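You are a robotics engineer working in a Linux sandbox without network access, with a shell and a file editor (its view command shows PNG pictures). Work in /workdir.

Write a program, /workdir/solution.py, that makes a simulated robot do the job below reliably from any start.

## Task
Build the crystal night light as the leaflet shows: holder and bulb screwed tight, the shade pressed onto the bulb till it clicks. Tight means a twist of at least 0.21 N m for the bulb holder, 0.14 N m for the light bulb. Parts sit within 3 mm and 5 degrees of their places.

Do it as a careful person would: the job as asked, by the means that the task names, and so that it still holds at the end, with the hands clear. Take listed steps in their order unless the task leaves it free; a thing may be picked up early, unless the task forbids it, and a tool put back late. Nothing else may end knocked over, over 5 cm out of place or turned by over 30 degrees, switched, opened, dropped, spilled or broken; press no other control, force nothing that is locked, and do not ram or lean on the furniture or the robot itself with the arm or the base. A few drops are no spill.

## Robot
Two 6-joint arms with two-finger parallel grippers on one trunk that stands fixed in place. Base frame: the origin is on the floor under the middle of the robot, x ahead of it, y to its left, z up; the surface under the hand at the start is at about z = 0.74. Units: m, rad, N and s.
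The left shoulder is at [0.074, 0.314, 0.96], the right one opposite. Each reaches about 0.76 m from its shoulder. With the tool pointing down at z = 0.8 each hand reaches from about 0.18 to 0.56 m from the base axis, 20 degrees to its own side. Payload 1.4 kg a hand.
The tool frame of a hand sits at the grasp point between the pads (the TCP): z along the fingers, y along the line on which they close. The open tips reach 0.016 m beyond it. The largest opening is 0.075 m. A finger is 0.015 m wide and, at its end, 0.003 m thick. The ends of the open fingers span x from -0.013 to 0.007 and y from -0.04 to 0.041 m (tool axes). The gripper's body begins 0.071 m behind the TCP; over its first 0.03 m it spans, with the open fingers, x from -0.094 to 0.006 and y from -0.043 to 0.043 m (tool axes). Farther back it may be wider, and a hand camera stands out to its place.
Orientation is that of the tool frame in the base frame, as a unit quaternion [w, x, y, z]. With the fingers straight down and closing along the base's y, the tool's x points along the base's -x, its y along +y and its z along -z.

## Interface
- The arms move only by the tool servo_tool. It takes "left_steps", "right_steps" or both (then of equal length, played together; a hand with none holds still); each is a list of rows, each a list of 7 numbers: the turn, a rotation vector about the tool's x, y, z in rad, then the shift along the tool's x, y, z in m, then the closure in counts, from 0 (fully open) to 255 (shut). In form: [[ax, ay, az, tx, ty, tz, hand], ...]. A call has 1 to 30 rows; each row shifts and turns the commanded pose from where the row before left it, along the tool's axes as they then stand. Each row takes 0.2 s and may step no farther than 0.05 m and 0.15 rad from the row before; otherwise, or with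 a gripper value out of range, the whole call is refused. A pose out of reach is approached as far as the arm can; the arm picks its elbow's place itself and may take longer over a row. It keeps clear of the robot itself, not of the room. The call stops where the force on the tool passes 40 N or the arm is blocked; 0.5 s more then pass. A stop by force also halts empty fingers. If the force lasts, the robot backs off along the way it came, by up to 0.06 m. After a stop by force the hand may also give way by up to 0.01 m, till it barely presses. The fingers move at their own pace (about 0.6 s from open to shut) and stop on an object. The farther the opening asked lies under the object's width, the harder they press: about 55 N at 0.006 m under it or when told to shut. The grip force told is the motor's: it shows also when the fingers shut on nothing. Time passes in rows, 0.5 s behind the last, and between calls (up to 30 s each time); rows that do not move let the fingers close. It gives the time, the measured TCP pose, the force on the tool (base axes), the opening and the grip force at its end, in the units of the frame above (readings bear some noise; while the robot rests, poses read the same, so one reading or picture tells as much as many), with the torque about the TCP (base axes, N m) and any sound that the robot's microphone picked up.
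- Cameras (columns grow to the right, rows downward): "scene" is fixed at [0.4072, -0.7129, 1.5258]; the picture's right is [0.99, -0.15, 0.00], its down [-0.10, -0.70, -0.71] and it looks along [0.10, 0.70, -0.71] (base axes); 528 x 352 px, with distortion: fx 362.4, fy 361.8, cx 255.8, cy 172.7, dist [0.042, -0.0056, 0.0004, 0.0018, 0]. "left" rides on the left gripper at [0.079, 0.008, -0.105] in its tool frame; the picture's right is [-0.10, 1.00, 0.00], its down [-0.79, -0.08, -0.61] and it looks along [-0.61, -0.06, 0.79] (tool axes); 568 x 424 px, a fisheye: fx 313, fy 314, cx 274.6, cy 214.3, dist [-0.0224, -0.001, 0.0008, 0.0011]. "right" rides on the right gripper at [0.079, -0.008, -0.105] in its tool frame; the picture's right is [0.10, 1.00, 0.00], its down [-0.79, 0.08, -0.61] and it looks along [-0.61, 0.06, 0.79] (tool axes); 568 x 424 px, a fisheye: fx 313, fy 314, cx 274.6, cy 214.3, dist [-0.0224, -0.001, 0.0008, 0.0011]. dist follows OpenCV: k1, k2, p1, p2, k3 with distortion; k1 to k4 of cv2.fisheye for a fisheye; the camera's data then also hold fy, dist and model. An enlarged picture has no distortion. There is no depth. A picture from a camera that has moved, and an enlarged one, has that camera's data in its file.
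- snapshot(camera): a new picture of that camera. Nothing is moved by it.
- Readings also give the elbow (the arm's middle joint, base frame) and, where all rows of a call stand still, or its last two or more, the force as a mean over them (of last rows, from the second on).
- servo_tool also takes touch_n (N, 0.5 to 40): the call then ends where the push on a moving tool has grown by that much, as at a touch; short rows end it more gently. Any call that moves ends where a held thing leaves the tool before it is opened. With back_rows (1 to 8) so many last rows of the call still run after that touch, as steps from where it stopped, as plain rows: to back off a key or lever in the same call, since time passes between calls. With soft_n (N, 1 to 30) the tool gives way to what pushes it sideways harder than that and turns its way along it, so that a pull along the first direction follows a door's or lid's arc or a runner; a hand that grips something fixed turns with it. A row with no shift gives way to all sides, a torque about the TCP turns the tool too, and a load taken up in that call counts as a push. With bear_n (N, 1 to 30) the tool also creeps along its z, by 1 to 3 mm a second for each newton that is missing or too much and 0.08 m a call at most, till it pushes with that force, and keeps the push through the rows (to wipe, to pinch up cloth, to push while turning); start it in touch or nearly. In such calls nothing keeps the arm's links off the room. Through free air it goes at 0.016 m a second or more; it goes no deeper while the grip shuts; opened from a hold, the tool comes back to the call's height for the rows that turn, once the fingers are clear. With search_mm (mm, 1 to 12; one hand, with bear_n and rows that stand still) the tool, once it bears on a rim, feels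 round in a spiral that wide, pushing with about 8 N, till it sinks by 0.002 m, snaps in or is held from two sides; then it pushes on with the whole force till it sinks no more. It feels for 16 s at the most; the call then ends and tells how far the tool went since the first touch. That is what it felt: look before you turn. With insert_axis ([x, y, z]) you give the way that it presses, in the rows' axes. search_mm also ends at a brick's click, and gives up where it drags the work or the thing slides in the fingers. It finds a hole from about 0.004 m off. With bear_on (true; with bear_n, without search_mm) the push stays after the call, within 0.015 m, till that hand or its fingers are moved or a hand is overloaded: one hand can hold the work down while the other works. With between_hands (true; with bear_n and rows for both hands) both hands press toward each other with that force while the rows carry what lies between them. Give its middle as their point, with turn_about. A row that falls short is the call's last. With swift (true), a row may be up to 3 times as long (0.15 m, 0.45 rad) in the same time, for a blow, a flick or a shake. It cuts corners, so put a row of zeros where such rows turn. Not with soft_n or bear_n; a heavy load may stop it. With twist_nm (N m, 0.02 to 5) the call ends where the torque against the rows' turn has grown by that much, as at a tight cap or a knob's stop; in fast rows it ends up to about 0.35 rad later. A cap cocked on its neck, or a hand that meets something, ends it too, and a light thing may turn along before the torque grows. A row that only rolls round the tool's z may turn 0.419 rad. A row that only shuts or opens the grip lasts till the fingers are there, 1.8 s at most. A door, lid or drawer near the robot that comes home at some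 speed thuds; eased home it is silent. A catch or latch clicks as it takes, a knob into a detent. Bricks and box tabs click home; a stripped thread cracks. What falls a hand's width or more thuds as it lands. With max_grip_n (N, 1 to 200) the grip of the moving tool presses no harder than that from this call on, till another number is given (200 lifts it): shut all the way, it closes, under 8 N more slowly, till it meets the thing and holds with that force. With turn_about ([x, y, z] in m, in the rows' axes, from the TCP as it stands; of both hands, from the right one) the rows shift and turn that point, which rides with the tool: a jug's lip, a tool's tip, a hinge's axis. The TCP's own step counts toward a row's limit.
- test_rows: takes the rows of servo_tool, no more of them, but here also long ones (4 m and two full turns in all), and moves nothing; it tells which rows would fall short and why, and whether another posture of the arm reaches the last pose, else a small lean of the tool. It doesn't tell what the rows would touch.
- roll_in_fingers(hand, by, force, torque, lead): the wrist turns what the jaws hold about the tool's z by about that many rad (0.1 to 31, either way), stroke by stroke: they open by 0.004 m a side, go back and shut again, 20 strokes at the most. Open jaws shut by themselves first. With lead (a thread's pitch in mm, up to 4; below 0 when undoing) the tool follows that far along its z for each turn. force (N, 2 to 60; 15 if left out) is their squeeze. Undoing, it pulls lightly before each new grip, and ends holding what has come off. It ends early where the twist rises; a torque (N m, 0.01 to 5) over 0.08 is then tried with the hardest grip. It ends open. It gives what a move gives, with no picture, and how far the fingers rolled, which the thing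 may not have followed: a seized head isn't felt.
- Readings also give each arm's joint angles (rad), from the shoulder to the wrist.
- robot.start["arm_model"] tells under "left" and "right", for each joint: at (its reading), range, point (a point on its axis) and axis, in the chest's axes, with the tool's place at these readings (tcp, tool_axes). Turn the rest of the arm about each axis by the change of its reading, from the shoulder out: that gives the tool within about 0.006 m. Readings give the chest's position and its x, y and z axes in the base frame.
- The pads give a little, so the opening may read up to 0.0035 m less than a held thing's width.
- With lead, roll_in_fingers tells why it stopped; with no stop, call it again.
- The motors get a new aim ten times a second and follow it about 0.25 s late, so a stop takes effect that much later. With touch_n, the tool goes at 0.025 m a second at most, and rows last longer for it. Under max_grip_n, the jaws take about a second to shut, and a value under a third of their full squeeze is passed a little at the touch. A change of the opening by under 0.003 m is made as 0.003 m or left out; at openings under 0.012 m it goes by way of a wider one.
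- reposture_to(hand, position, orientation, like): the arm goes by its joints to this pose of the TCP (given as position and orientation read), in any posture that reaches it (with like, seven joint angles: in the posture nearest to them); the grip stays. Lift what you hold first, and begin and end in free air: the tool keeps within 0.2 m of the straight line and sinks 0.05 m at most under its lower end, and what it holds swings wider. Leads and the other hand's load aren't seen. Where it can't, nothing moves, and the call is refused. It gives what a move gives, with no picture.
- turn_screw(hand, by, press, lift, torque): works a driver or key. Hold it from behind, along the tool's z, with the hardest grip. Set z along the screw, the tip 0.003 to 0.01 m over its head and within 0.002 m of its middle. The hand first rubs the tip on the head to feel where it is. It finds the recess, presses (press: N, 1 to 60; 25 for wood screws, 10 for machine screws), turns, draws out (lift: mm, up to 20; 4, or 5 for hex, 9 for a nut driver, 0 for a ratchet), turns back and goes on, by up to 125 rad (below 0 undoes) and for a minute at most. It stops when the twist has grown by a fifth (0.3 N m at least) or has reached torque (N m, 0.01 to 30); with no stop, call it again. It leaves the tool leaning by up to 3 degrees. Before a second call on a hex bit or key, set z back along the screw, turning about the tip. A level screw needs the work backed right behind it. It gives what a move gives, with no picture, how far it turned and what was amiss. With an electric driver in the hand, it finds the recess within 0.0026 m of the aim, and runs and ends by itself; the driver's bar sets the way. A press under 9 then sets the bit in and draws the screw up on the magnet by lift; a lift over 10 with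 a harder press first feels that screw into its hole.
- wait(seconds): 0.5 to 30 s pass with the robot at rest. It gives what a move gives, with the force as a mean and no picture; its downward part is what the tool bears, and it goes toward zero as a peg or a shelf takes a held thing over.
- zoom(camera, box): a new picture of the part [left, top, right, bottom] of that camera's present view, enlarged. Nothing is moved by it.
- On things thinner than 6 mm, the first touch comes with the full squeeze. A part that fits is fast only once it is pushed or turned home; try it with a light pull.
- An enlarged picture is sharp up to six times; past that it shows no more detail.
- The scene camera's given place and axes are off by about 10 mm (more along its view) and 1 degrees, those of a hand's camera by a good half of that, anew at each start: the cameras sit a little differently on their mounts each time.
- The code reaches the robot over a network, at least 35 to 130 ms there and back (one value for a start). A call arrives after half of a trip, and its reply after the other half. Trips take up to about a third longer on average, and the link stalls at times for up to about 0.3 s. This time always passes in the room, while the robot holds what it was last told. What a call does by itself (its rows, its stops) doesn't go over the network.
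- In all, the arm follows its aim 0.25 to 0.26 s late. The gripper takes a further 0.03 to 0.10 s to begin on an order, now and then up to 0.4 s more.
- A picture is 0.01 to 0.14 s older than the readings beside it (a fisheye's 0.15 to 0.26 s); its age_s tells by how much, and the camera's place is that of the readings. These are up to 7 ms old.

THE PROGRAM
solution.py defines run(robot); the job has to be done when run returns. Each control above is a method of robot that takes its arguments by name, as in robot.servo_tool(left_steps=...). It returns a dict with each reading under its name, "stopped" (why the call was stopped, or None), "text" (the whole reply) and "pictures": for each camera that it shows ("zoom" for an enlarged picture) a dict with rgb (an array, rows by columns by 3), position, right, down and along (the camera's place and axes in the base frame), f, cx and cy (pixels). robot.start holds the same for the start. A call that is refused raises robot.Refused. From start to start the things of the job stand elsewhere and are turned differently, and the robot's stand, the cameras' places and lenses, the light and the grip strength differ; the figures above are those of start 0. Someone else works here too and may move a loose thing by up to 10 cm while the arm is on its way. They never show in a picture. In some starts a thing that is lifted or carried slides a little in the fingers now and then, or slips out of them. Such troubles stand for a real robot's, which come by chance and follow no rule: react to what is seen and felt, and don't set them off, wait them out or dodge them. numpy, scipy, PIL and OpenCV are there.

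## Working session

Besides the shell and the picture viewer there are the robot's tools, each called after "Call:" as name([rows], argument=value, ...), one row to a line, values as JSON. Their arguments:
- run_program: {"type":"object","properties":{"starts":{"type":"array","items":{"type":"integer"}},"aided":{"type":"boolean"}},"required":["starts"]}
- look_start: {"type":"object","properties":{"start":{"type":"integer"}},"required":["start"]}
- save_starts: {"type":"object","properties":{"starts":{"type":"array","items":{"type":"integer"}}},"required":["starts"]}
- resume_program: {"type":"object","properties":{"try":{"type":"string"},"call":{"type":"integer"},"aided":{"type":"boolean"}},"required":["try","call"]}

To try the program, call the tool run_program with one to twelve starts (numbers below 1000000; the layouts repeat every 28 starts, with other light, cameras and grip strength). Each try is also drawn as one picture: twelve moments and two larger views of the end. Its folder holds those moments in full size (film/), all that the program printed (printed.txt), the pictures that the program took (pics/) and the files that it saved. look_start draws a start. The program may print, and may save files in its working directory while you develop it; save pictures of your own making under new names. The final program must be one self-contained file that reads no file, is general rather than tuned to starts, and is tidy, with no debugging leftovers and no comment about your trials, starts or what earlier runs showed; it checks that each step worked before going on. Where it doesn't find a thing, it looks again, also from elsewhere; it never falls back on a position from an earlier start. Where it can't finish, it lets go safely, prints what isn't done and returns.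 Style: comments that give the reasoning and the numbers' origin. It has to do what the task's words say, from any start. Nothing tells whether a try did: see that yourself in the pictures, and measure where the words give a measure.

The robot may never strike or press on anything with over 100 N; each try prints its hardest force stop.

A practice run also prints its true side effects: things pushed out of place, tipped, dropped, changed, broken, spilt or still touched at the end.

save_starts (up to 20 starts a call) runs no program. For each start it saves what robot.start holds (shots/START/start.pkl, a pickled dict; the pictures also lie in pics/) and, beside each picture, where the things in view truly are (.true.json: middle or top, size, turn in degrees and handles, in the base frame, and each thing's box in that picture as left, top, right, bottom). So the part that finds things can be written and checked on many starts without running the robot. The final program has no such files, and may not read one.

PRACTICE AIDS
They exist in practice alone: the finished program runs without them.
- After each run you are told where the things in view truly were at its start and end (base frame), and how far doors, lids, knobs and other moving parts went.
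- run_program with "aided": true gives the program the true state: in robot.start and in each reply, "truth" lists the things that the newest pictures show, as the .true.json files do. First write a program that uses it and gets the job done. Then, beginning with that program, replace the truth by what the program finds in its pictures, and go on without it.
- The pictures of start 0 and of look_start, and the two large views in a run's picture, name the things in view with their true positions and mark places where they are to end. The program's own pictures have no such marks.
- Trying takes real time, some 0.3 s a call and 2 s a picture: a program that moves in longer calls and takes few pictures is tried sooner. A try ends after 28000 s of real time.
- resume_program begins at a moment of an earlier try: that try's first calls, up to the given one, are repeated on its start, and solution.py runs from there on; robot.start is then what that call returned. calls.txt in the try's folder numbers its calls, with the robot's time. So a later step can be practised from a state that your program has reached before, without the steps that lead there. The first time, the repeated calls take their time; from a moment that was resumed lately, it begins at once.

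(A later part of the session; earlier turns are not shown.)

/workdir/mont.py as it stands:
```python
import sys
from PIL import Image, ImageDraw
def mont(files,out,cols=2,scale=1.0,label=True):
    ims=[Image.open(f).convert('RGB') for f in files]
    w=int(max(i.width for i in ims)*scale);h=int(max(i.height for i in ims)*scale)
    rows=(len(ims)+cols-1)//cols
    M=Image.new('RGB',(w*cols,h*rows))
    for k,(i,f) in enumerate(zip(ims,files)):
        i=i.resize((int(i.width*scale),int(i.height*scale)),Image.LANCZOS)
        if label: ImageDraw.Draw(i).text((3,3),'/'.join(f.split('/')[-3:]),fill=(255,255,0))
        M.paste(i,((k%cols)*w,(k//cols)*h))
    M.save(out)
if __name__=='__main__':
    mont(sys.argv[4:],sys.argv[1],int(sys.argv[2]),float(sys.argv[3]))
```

View /workdir/v/a.png

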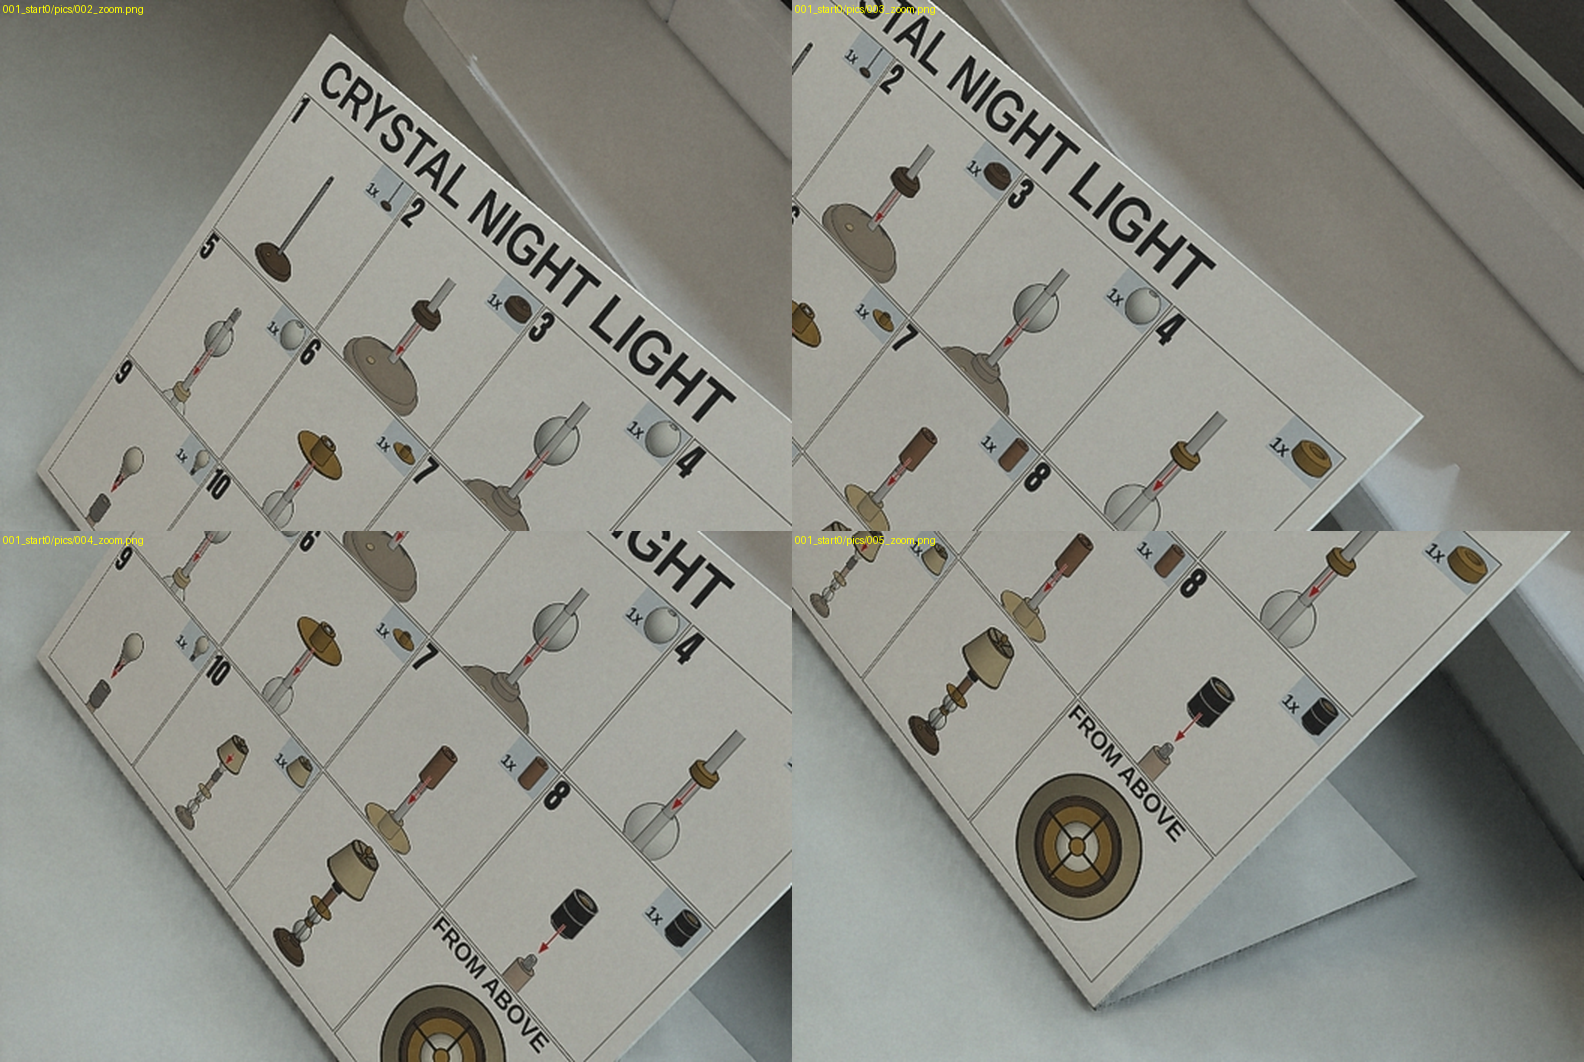

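View /workdir/v/b.png

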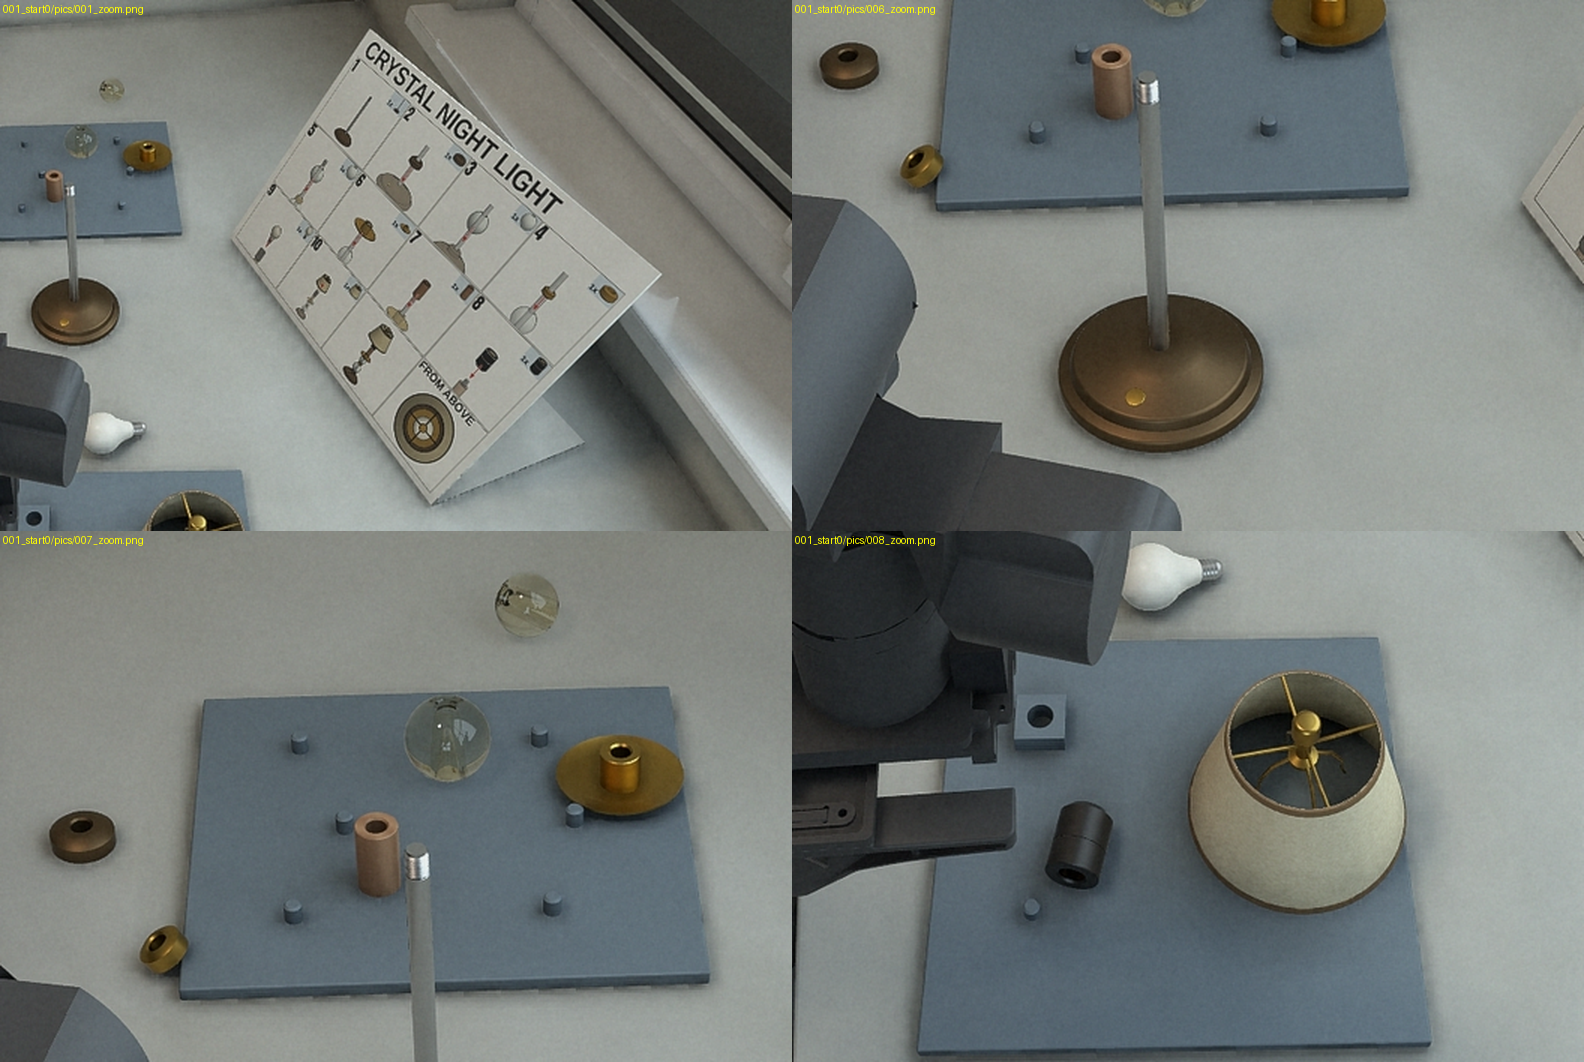

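```bash
cd /workdir; python3 mont.py v/a.png 4 0.95 $(for i in 0 1 2 3 4 5 6 7 8 9 10 11; do echo shots/$i/pics/000_scene.png; done); python3 mont.py v/b.png 4 0.95 $(for i in 12 13 14 15 16 17 18 19; do echo shots/$i/pics/000_scene.png; done)
python3 - <<'EOF'
import json,pickle
from collections import defaultdict
D=defaultdict(list)
for s in range(20):
    seen={}
    for c in ['scene','left','right']:
        for t in json.load(open(f'shots/{s}/pics/000_{c}.true.json'))['things']:
            seen.setdefault((t['name'],tuple(t['centre'])),t)
    for (n,_),t in seen.items(): D[n].append((s,t))
for n,l in D.items():
    print(n)
    for s,t in l: print('  ',s,t['centre'],t['size'],int(t['yaw']),t['tilt'],t['foot_top_z'][0])
EOF
```

```text
night light foot
   0 [0.462, 0.001, 0.838] [0.104, 0.104, 0.196] -28 0 0.74
   1 [0.539, -0.05, 0.838] [0.104, 0.104, 0.196] 137 0 0.74
   2 [0.456, 0.031, 0.838] [0.104, 0.104, 0.196] -136 0 0.74
   3 [0.609, -0.047, 0.838] [0.104, 0.104, 0.196] 150 0 0.74
   4 [0.47, 0.04, 0.838] [0.104, 0.104, 0.196] 76 0 0.74
   5 [0.426, 0.094, 0.838] [0.104, 0.104, 0.196] 46 0 0.74
   6 [0.414, 0.052, 0.838] [0.104, 0.104, 0.196] -141 0 0.74
   7 [0.401, 0.144, 0.838] [0.104, 0.104, 0.196] -39 0 0.74
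   8 [0.53, 0.094, 0.838] [0.104, 0.104, 0.196] -116 0 0.74
   9 [0.33, -0.121, 0.838] [0.104, 0.104, 0.196] -75 0 0.74
   10 [0.409, -0.141, 0.838] [0.104, 0.104, 0.196] -23 0 0.74
   11 [0.378, -0.013, 0.838] [0.104, 0.104, 0.196] -154 0 0.74
   12 [0.576, -0.055, 0.838] [0.104, 0.104, 0.196] 19 0 0.74
   13 [0.453, 0.129, 0.838] [0.104, 0.104, 0.196] 5 0 0.74
   14 [0.508, -0.002, 0.838] [0.104, 0.104, 0.196] -106 0 0.74
   15 [0.56, -0.061, 0.838] [0.104, 0.104, 0.196] 53 0 0.74
   16 [0.427, 0.008, 0.838] [0.104, 0.104, 0.196] 61 0 0.74
   17 [0.522, -0.067, 0.838] [0.104, 0.104, 0.196] -17 0 0.74
   18 [0.305, -0.028, 0.838] [0.104, 0.104, 0.196] -168 0 0.74
   19 [0.42, 0.024, 0.838] [0.104, 0.104, 0.196] 45 0 0.74
bronze collar
   0 [0.309, 0.271, 0.746] [0.034, 0.034, 0.012] 84 0 0.74
   1 [0.324, 0.243, 0.754] [0.034, 0.034, 0.012] -90 0 0.748
   2 [0.511, 0.411, 0.751] [0.034, 0.034, 0.012] 48 19 0.738
   3 [0.614, 0.347, 0.754] [0.034, 0.034, 0.012] -160 0 0.748
   4 [0.477, 0.427, 0.753] [0.034, 0.034, 0.012] -126 25 0.737
   5 [0.524, 0.394, 0.754] [0.034, 0.034, 0.012] -17 0 0.748
   6 [0.234, 0.376, 0.753] [0.034, 0.034, 0.012] -5 25 0.74
   7 [0.522, 0.265, 0.751] [0.034, 0.034, 0.012] -33 18 0.738
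   8 [0.535, 0.335, 0.754] [0.034, 0.034, 0.012] -48 0 0.748
   9 [0.461, 0.168, 0.754] [0.034, 0.034, 0.012] 0 0 0.748
   10 [0.556, 0.257, 0.754] [0.034, 0.034, 0.012] 80 0 0.748
   11 [0.313, 0.156, 0.752] [0.034, 0.034, 0.012] 87 22 0.74
   12 [0.321, 0.304, 0.752] [0.034, 0.034, 0.012] 84 21 0.74
   13 [0.302, 0.461, 0.754] [0.034, 0.034, 0.012] -56 0 0.748
   14 [0.281, 0.356, 0.751] [0.034, 0.034, 0.012] -6 20 0.738
   15 [0.467, 0.182, 0.754] [0.034, 0.034, 0.012] -134 0 0.748
   16 [0.321, 0.252, 0.754] [0.034, 0.034, 0.012] -124 0 0.748
   17 [0.416, 0.308, 0.754] [0.034, 0.034, 0.012] 64 0 0.748
   18 [0.263, 0.353, 0.754] [0.034, 0.034, 0.012] -73 0 0.748
   19 [0.533, 0.413, 0.751] [0.034, 0.034, 0.012] -98 19 0.739
large crystal ball
   0 [0.505, 0.295, 0.769] [0.046, 0.046, 0.042] 93 0 0.748
   1 [0.372, -0.007, 0.763] [0.046, 0.046, 0.042] 33 35 0.729
   2 [0.387, 0.209, 0.769] [0.046, 0.046, 0.042] -176 0 0.748
   3 [0.389, 0.314, 0.769] [0.046, 0.046, 0.042] -118 0 0.748
   4 [0.364, 0.453, 0.769] [0.046, 0.046, 0.042] 14 0 0.748
   5 [0.447, 0.344, 0.769] [0.046, 0.046, 0.042] -70 2 0.747
   6 [0.387, 0.303, 0.769] [0.046, 0.046, 0.042] -88 0 0.748
   7 [0.532, 0.389, 0.769] [0.046, 0.046, 0.042] 18 0 0.748
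   8 [0.451, 0.425, 0.769] [0.046, 0.046, 0.042] -22 0 0.748
   9 [0.457, 0.239, 0.769] [0.046, 0.046, 0.042] -45 0 0.748
   10 [0.335, 0.447, 0.761] [0.046, 0.046, 0.042] 161 0 0.74
   11 [0.38, 0.375, 0.769] [0.046, 0.046, 0.042] 69 0 0.748
   12 [0.429, 0.246, 0.769] [0.046, 0.046, 0.042] -98 0 0.748
   13 [0.454, 0.389, 0.769] [0.046, 0.046, 0.042] -50 0 0.748
   14 [0.468, 0.169, 0.769] [0.046, 0.046, 0.042] -55 0 0.748
   15 [0.554, 0.228, 0.769] [0.046, 0.046, 0.042] -175 0 0.748
   16 [0.482, 0.272, 0.769] [0.046, 0.046, 0.042] 61 0 0.748
   17 [0.338, 0.29, 0.769] [0.046, 0.046, 0.042] -30 0 0.748
   18 [0.555, 0.294, 0.761] [0.046, 0.046, 0.042] 37 180 0.74
   19 [0.284, 0.37, 0.769] [0.046, 0.046, 0.042] 177 0 0.748
brass bead
   0 [0.348, 0.17, 0.75] [0.024, 0.024, 0.012] -96 32 0.738
   1 [0.4, 0.336, 0.754] [0.024, 0.024, 0.012] -117 0 0.748
   2 [0.279, 0.359, 0.754] [0.024, 0.024, 0.012] -163 0 0.748
   3 [0.526, 0.118, 0.746] [0.024, 0.024, 0.012] -21 0 0.74
   4 [0.27, 0.211, 0.746] [0.024, 0.024, 0.012] 66 0 0.74
   5 [0.293, 0.43, 0.754] [0.024, 0.024, 0.012] -107 0 0.748
   6 [0.244, 0.471, 0.75] [0.024, 0.024, 0.012] 40 36 0.737
   7 [0.39, 0.456, 0.754] [0.024, 0.024, 0.012] -83 0 0.748
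   8 [0.399, 0.213, 0.754] [0.024, 0.024, 0.012] 62 0 0.748
   9 [0.409, 0.056, 0.746] [0.024, 0.024, 0.012] 2 0 0.74
   10 [0.452, 0.098, 0.754] [0.024, 0.024, 0.012] 104 0 0.748
   11 [0.507, 0.383, 0.754] [0.024, 0.024, 0.012] 167 0 0.748
   12 [0.576, 0.176, 0.754] [0.024, 0.024, 0.012] 83 0 0.748
   13 [0.536, 0.308, 0.754] [0.024, 0.024, 0.012] -95 0 0.748
   14 [0.388, 0.186, 0.754] [0.024, 0.024, 0.012] -4 0 0.748
   15 [0.48, 0.329, 0.75] [0.024, 0.024, 0.012] -32 36 0.735
   16 [0.495, 0.424, 0.751] [0.024, 0.024, 0.012] 56 43 0.736
   17 [0.312, 0.204, 0.751] [0.024, 0.024, 0.012] -144 39 0.736
   18 [0.373, 0.223, 0.754] [0.024, 0.024, 0.012] 32 0 0.748
   19 [0.428, 0.474, 0.746] [0.024, 0.024, 0.012] -15 0 0.74
small crystal ball
   0 [0.567, 0.428, 0.758] [0.037, 0.037, 0.033] 89 59 0.732
   1 [0.468, 0.14, 0.764] [0.037, 0.037, 0.033] -120 0 0.748
   2 [0.514, 0.24, 0.764] [0.037, 0.037, 0.033] 0 0 0.748
   3 [0.379, 0.254, 0.764] [0.037, 0.037, 0.033] -10 0 0.748
   4 [0.302, 0.296, 0.764] [0.037, 0.037, 0.033] -133 0 0.748
   5 [0.48, 0.259, 0.764] [0.037, 0.037, 0.033] 177 0 0.748
   6 [0.481, 0.273, 0.764] [0.037, 0.037, 0.033] 20 0 0.748
   7 [0.466, 0.42, 0.764] [0.037, 0.037, 0.033] 116 0 0.748
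   8 [0.368, 0.277, 0.764] [0.037, 0.037, 0.033] -73 0 0.748
   9 [0.27, 0.201, 0.764] [0.037, 0.037, 0.033] -24 0 0.748
   10 [0.536, 0.376, 0.756] [0.037, 0.037, 0.033] -12 180 0.74
   11 [0.501, 0.203, 0.764] [0.037, 0.037, 0.033] -78 0 0.748
   12 [0.344, 0.473, 0.756] [0.037, 0.037, 0.033] -74 180 0.74
   13 [0.376, 0.29, 0.764] [0.037, 0.037, 0.033] 48 0 0.748
   14 [0.538, 0.325, 0.764] [0.037, 0.037, 0.033] 21 0 0.748
   15 [0.538, 0.132, 0.764] [0.037, 0.037, 0.033] -84 0 0.748
   16 [0.426, 0.159, 0.756] [0.037, 0.037, 0.033] 108 0 0.74
   17 [0.674, 0.178, 0.758] [0.037, 0.037, 0.033] -101 58 0.73
   18 [0.407, 0.329, 0.764] [0.037, 0.037, 0.033] -160 0 0.748
   19 [0.501, 0.273, 0.764] [0.037, 0.037, 0.033] 1 0 0.748
drip dish
   0 [0.594, 0.269, 0.759] [0.068, 0.068, 0.022] 88 0 0.748
   1 [0.485, 0.334, 0.759] [0.068, 0.068, 0.022] 4 0 0.748
   2 [0.342, 0.411, 0.759] [0.068, 0.068, 0.022] 62 0 0.748
   3 [0.64, 0.192, 0.757] [0.068, 0.068, 0.022] 72 19 0.734
   4 [0.291, 0.37, 0.759] [0.068, 0.068, 0.022] -92 0 0.748
   5 [0.26, 0.224, 0.755] [0.068, 0.068, 0.022] 35 13 0.733
   6 [0.316, 0.343, 0.759] [0.068, 0.068, 0.022] -93 0 0.748
   7 [0.265, 0.291, 0.757] [0.068, 0.068, 0.022] 137 18 0.731
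   8 [0.275, 0.381, 0.757] [0.068, 0.068, 0.022] -95 19 0.734
   9 [0.485, 0.062, 0.753] [0.068, 0.068, 0.022] -40 10 0.735
   10 [0.313, 0.204, 0.752] [0.068, 0.068, 0.022] -69 7 0.736
   11 [0.269, 0.347, 0.759] [0.068, 0.068, 0.022] -67 0 0.748
   12 [0.595, 0.242, 0.756] [0.068, 0.068, 0.022] -168 18 0.733
   13 [0.523, 0.49, 0.759] [0.068, 0.068, 0.022] 13 0 0.748
   14 [0.441, 0.362, 0.759] [0.068, 0.068, 0.022] -137 0 0.748
   15 [0.404, 0.259, 0.759] [0.068, 0.068, 0.022] 0 0 0.748
   16 [0.215, 0.414, 0.752] [0.068, 0.068, 0.022] 3 7 0.735
   17 [0.4, 0.207, 0.759] [0.068, 0.068, 0.022] -77 0 0.748
   18 [0.26, 0.243, 0.759] [0.068, 0.068, 0.022] -164 0 0.748
   19 [0.385, 0.339, 0.759] [0.068, 0.068, 0.022] -121 0 0.748
candle sleeve
   0 [0.459, 0.206, 0.767] [0.022, 0.022, 0.038] 9 0 0.748
   1 [0.614, 0.254, 0.751] [0.022, 0.022, 0.038] -99 90 0.737
   2 [0.303, 0.319, 0.767] [0.022, 0.022, 0.038] -35 0 0.748
   3 [0.527, 0.373, 0.767] [0.022, 0.022, 0.038] -43 0 0.748
   4 [0.316, 0.222, 0.751] [0.022, 0.022, 0.038] -3 90 0.737
   5 [0.384, 0.426, 0.767] [0.022, 0.022, 0.038] 55 0 0.748
   6 [0.362, 0.228, 0.767] [0.022, 0.022, 0.038] 143 0 0.748
   7 [0.256, 0.504, 0.759] [0.022, 0.022, 0.038] 39 0 0.74
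   8 [0.541, 0.258, 0.767] [0.022, 0.022, 0.038] 160 0 0.748
   9 [0.432, 0.347, 0.751] [0.022, 0.022, 0.038] -178 90 0.737
   10 [0.434, 0.224, 0.767] [0.022, 0.022, 0.038] 102 0 0.748
   11 [0.26, 0.174, 0.767] [0.022, 0.022, 0.038] 7 0 0.748
   12 [0.412, 0.376, 0.767] [0.022, 0.022, 0.038] 3 0 0.748
   13 [0.404, 0.495, 0.767] [0.022, 0.022, 0.038] 79 0 0.748
   14 [0.318, 0.132, 0.767] [0.022, 0.022, 0.038] 172 0 0.748
   15 [0.397, 0.361, 0.759] [0.022, 0.022, 0.038] 0 0 0.74
   16 [0.327, 0.438, 0.751] [0.022, 0.022, 0.038] -176 90 0.736
   17 [0.346, 0.105, 0.767] [0.022, 0.022, 0.038] -95 0 0.748
   18 [0.345, 0.324, 0.767] [0.022, 0.022, 0.038] -73 0 0.748
   19 [0.413, 0.226, 0.767] [0.022, 0.022, 0.038] 69 0 0.748
bulb holder
   0 [0.406, -0.357, 0.763] [0.03, 0.03, 0.038] 60 90 0.748
   1 [0.324, -0.19, 0.763] [0.03, 0.03, 0.038] 150 90 0.748
   2 [0.396, -0.114, 0.763] [0.03, 0.03, 0.038] -58 90 0.746
   3 [0.399, -0.29, 0.763] [0.03, 0.03, 0.038] -33 90 0.748
   4 [0.216, -0.317, 0.755] [0.03, 0.03, 0.038] 134 90 0.74
   5 [0.319, -0.328, 0.763] [0.03, 0.03, 0.038] 21 90 0.746
   6 [0.285, -0.35, 0.755] [0.03, 0.03, 0.038] 178 90 0.74
   7 [0.399, -0.094, 0.763] [0.03, 0.03, 0.038] -1 90 0.748
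   8 [0.282, -0.124, 0.763] [0.03, 0.03, 0.038] -94 90 0.748
   9 [0.236, -0.482, 0.763] [0.03, 0.03, 0.038] 166 90 0.747
   10 [0.331, -0.446, 0.763] [0.03, 0.03, 0.038] 122 90 0.748
   11 [0.344, -0.391, 0.763] [0.03, 0.03, 0.038] 24 90 0.748
   12 [0.359, -0.321, 0.763] [0.03, 0.03, 0.038] 91 90 0.748
   13 [0.283, -0.166, 0.763] [0.03, 0.03, 0.038] 19 90 0.748
   14 [0.323, -0.374, 0.763] [0.03, 0.03, 0.038] 48 90 0.748
   15 [0.511, -0.227, 0.763] [0.03, 0.03, 0.038] -75 90 0.748
   16 [0.246, -0.28, 0.763] [0.03, 0.03, 0.038] -6 90 0.748
   17 [0.308, -0.265, 0.763] [0.03, 0.03, 0.038] 8 90 0.746
   18 [0.392, -0.39, 0.763] [0.03, 0.03, 0.038] 60 90 0.748
   19 [0.449, -0.145, 0.763] [0.03, 0.03, 0.038] -100 90 0.748
light bulb
   0 [0.481, -0.183, 0.756] [0.042, 0.04, 0.07] -77 73 0.727
   1 [0.308, -0.43, 0.756] [0.042, 0.04, 0.07] 36 73 0.727
   2 [0.327, -0.314, 0.764] [0.042, 0.04, 0.07] 14 73 0.735
   3 [0.42, -0.422, 0.764] [0.042, 0.04, 0.07] 64 73 0.735
   4 [0.218, -0.153, 0.761] [0.042, 0.04, 0.07] 92 62 0.727
   5 [0.273, -0.223, 0.764] [0.042, 0.04, 0.07] -134 73 0.735
   6 [0.21, -0.229, 0.763] [0.042, 0.04, 0.07] 159 72 0.734
   7 [0.304, -0.207, 0.764] [0.042, 0.04, 0.07] 63 73 0.735
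   8 [0.415, -0.092, 0.764] [0.042, 0.04, 0.07] 97 73 0.735
   9 [0.451, -0.458, 0.764] [0.042, 0.04, 0.07] 154 73 0.735
   10 [0.382, -0.365, 0.764] [0.042, 0.04, 0.07] -34 73 0.735
   11 [0.38, -0.222, 0.764] [0.042, 0.04, 0.07] 64 73 0.735
   12 [0.319, -0.241, 0.764] [0.042, 0.04, 0.07] -1 73 0.735
   13 [0.266, -0.089, 0.764] [0.042, 0.04, 0.07] -28 73 0.735
   14 [0.363, -0.205, 0.764] [0.042, 0.04, 0.07] 160 73 0.735
   15 [0.402, -0.22, 0.756] [0.042, 0.04, 0.07] 47 73 0.721
   16 [0.232, -0.078, 0.756] [0.042, 0.04, 0.07] -68 73 0.718
   17 [0.401, -0.465, 0.764] [0.042, 0.04, 0.07] -112 73 0.735
   18 [0.335, -0.485, 0.756] [0.042, 0.04, 0.07] -93 73 0.718
   19 [0.289, -0.176, 0.764] [0.042, 0.04, 0.07] -59 73 0.735
small lampshade
   0 [0.529, -0.346, 0.795] [0.123, 0.123, 0.094] -84 0 0.748
   1 [0.446, -0.339, 0.795] [0.123, 0.123, 0.094] -51 0 0.748
   2 [0.504, -0.167, 0.793] [0.123, 0.123, 0.094] 178 6 0.738
   3 [0.593, -0.29, 0.795] [0.123, 0.123, 0.094] 50 0 0.748
   4 [0.399, -0.266, 0.795] [0.123, 0.123, 0.094] 106 0 0.748
   5 [0.414, -0.114, 0.795] [0.123, 0.123, 0.094] -111 0 0.748
   6 [0.39, -0.279, 0.795] [0.123, 0.123, 0.094] -168 0 0.748
   7 [0.504, -0.234, 0.795] [0.123, 0.123, 0.094] 36 0 0.748
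   8 [0.416, -0.19, 0.795] [0.123, 0.123, 0.094] -22 0 0.748
   9 [0.49, -0.246, 0.791] [0.123, 0.123, 0.094] -83 4 0.738
   10 [0.497, -0.439, 0.795] [0.123, 0.123, 0.094] -51 0 0.748
   11 [0.51, -0.23, 0.794] [0.123, 0.123, 0.094] 69 7 0.737
   12 [0.482, -0.326, 0.795] [0.123, 0.123, 0.094] -159 0 0.748
   13 [0.407, -0.034, 0.794] [0.123, 0.123, 0.094] 159 7 0.737
   14 [0.515, -0.212, 0.795] [0.123, 0.123, 0.094] -12 0 0.748
   15 [0.491, -0.368, 0.795] [0.123, 0.123, 0.094] -121 0 0.748
   16 [0.438, -0.292, 0.795] [0.123, 0.123, 0.094] 123 0 0.748
   17 [0.543, -0.249, 0.792] [0.123, 0.123, 0.094] 168 5 0.738
   18 [0.392, -0.238, 0.795] [0.123, 0.123, 0.094] 46 0 0.748
   19 [0.434, -0.317, 0.795] [0.123, 0.123, 0.094] -70 0 0.748
lampshade board
   0 [0.458, -0.345, 0.751] [0.24, 0.26, 0.022] -97 0 0.74
   1 [0.423, -0.306, 0.751] [0.24, 0.26, 0.022] -103 0 0.74
   2 [0.377, -0.223, 0.751] [0.24, 0.26, 0.022] -105 0 0.74
   3 [0.516, -0.319, 0.751] [0.24, 0.26, 0.022] -92 0 0.74
   4 [0.367, -0.184, 0.751] [0.24, 0.26, 0.022] -78 0 0.74
   5 [0.375, -0.213, 0.751] [0.24, 0.26, 0.022] -83 0 0.74
   6 [0.322, -0.19, 0.751] [0.24, 0.26, 0.022] -77 0 0.74
   7 [0.383, -0.183, 0.751] [0.24, 0.26, 0.022] -89 0 0.74
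   8 [0.39, -0.127, 0.751] [0.24, 0.26, 0.022] -95 0 0.74
   9 [0.35, -0.37, 0.751] [0.24, 0.26, 0.022] -90 0 0.74
   10 [0.452, -0.371, 0.751] [0.24, 0.26, 0.022] -99 0 0.74
   11 [0.386, -0.286, 0.751] [0.24, 0.26, 0.022] -96 0 0.74
   12 [0.451, -0.311, 0.751] [0.24, 0.26, 0.022] -82 0 0.74
   13 [0.374, -0.165, 0.751] [0.24, 0.26, 0.022] -86 0 0.74
   14 [0.401, -0.266, 0.751] [0.24, 0.26, 0.022] -85 0 0.74
   15 [0.476, -0.356, 0.751] [0.24, 0.26, 0.022] -76 0 0.74
   16 [0.366, -0.28, 0.751] [0.24, 0.26, 0.022] -101 0 0.74
   17 [0.436, -0.373, 0.751] [0.24, 0.26, 0.022] -84 0 0.74
   18 [0.36, -0.294, 0.751] [0.24, 0.26, 0.022] -66 0 0.74
   19 [0.389, -0.208, 0.751] [0.24, 0.26, 0.022] -96 0 0.74
folded blue t-shirt
   0 [0.465, -0.76, 0.771] [0.189, 0.229, 0.021] -89 0 0.761
   0 [0.475, -0.756, 0.75] [0.189, 0.229, 0.021] -91 0 0.738
   2 [0.415, -0.66, 0.771] [0.189, 0.229, 0.021] -89 0 0.761
   2 [0.425, -0.655, 0.75] [0.189, 0.229, 0.021] -91 0 0.738
   4 [0.365, -0.66, 0.771] [0.189, 0.229, 0.021] -89 0 0.761
   4 [0.375, -0.655, 0.75] [0.189, 0.229, 0.021] -91 0 0.738
   5 [0.415, -0.66, 0.771] [0.189, 0.229, 0.021] -89 0 0.761
   5 [0.425, -0.656, 0.75] [0.189, 0.229, 0.021] -91 0 0.738
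   6 [0.365, -0.66, 0.771] [0.189, 0.229, 0.021] -89 0 0.761
   6 [0.375, -0.655, 0.75] [0.189, 0.229, 0.021] -91 0 0.738
   9 [0.365, -0.81, 0.771] [0.189, 0.229, 0.021] -89 0 0.761
   9 [0.375, -0.805, 0.75] [0.189, 0.229, 0.021] -91 0 0.738
   12 [0.465, -0.71, 0.771] [0.189, 0.229, 0.021] -89 0 0.761
   12 [0.475, -0.706, 0.75] [0.189, 0.229, 0.021] -91 0 0.738
   14 [0.415, -0.76, 0.771] [0.189, 0.229, 0.021] -89 0 0.761
   14 [0.425, -0.755, 0.75] [0.189, 0.229, 0.021] -91 0 0.738
   15 [0.465, -0.76, 0.771] [0.189, 0.229, 0.021] -89 0 0.761
   15 [0.475, -0.755, 0.75] [0.189, 0.229, 0.021] -91 0 0.738
   16 [0.365, -0.71, 0.771] [0.189, 0.229, 0.021] -89 0 0.761
   16 [0.375, -0.706, 0.75] [0.189, 0.229, 0.021] -91 0 0.738
   19 [0.415, -0.66, 0.771] [0.189, 0.229, 0.021] -89 0 0.761
   19 [0.425, -0.655, 0.75] [0.189, 0.229, 0.021] -91 0 0.738
crystal ball board
   0 [0.495, 0.247, 0.749] [0.24, 0.26, 0.018] -96 0 0.74
   1 [0.451, 0.225, 0.749] [0.24, 0.26, 0.018] -98 0 0.74
   2 [0.397, 0.303, 0.749] [0.24, 0.26, 0.018] -74 0 0.74
   3 [0.515, 0.29, 0.749] [0.24, 0.26, 0.018] -99 0 0.74
   4 [0.341, 0.368, 0.749] [0.24, 0.26, 0.018] -92 0 0.74
   5 [0.4, 0.344, 0.749] [0.24, 0.26, 0.018] -88 0 0.74
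   6 [0.366, 0.341, 0.749] [0.24, 0.26, 0.018] -93 0 0.74
   7 [0.403, 0.394, 0.749] [0.24, 0.26, 0.018] -89 0 0.74
   8 [0.416, 0.314, 0.749] [0.24, 0.26, 0.018] -87 0 0.74
   9 [0.344, 0.202, 0.749] [0.24, 0.26, 0.018] -90 0 0.74
   10 [0.473, 0.193, 0.749] [0.24, 0.26, 0.018] -86 0 0.74
   11 [0.382, 0.281, 0.749] [0.24, 0.26, 0.018] -90 0 0.74
   12 [0.457, 0.281, 0.749] [0.24, 0.26, 0.018] -93 0 0.74
   13 [0.416, 0.409, 0.749] [0.24, 0.26, 0.018] -81 0 0.74
   14 [0.428, 0.249, 0.749] [0.24, 0.26, 0.018] -81 0 0.74
   15 [0.445, 0.197, 0.749] [0.24, 0.26, 0.018] -84 0 0.74
   16 [0.379, 0.29, 0.749] [0.24, 0.26, 0.018] -83 0 0.74
   17 [0.449, 0.218, 0.749] [0.24, 0.26, 0.018] -77 0 0.74
   18 [0.35, 0.23, 0.749] [0.24, 0.26, 0.018] -96 0 0.74
   19 [0.405, 0.309, 0.749] [0.24, 0.26, 0.018] -83 0 0.74
night light leaflet
   4 [0.697, 0.148, 0.873] [0.42, 0.193, 0.265] -77 0 0.74
   6 [0.689, 0.156, 0.873] [0.42, 0.193, 0.265] -74 0 0.74
   9 [0.703, -0.006, 0.873] [0.42, 0.193, 0.265] -87 0 0.74
   18 [0.711, -0.081, 0.873] [0.42, 0.193, 0.265] -102 0 0.74
```

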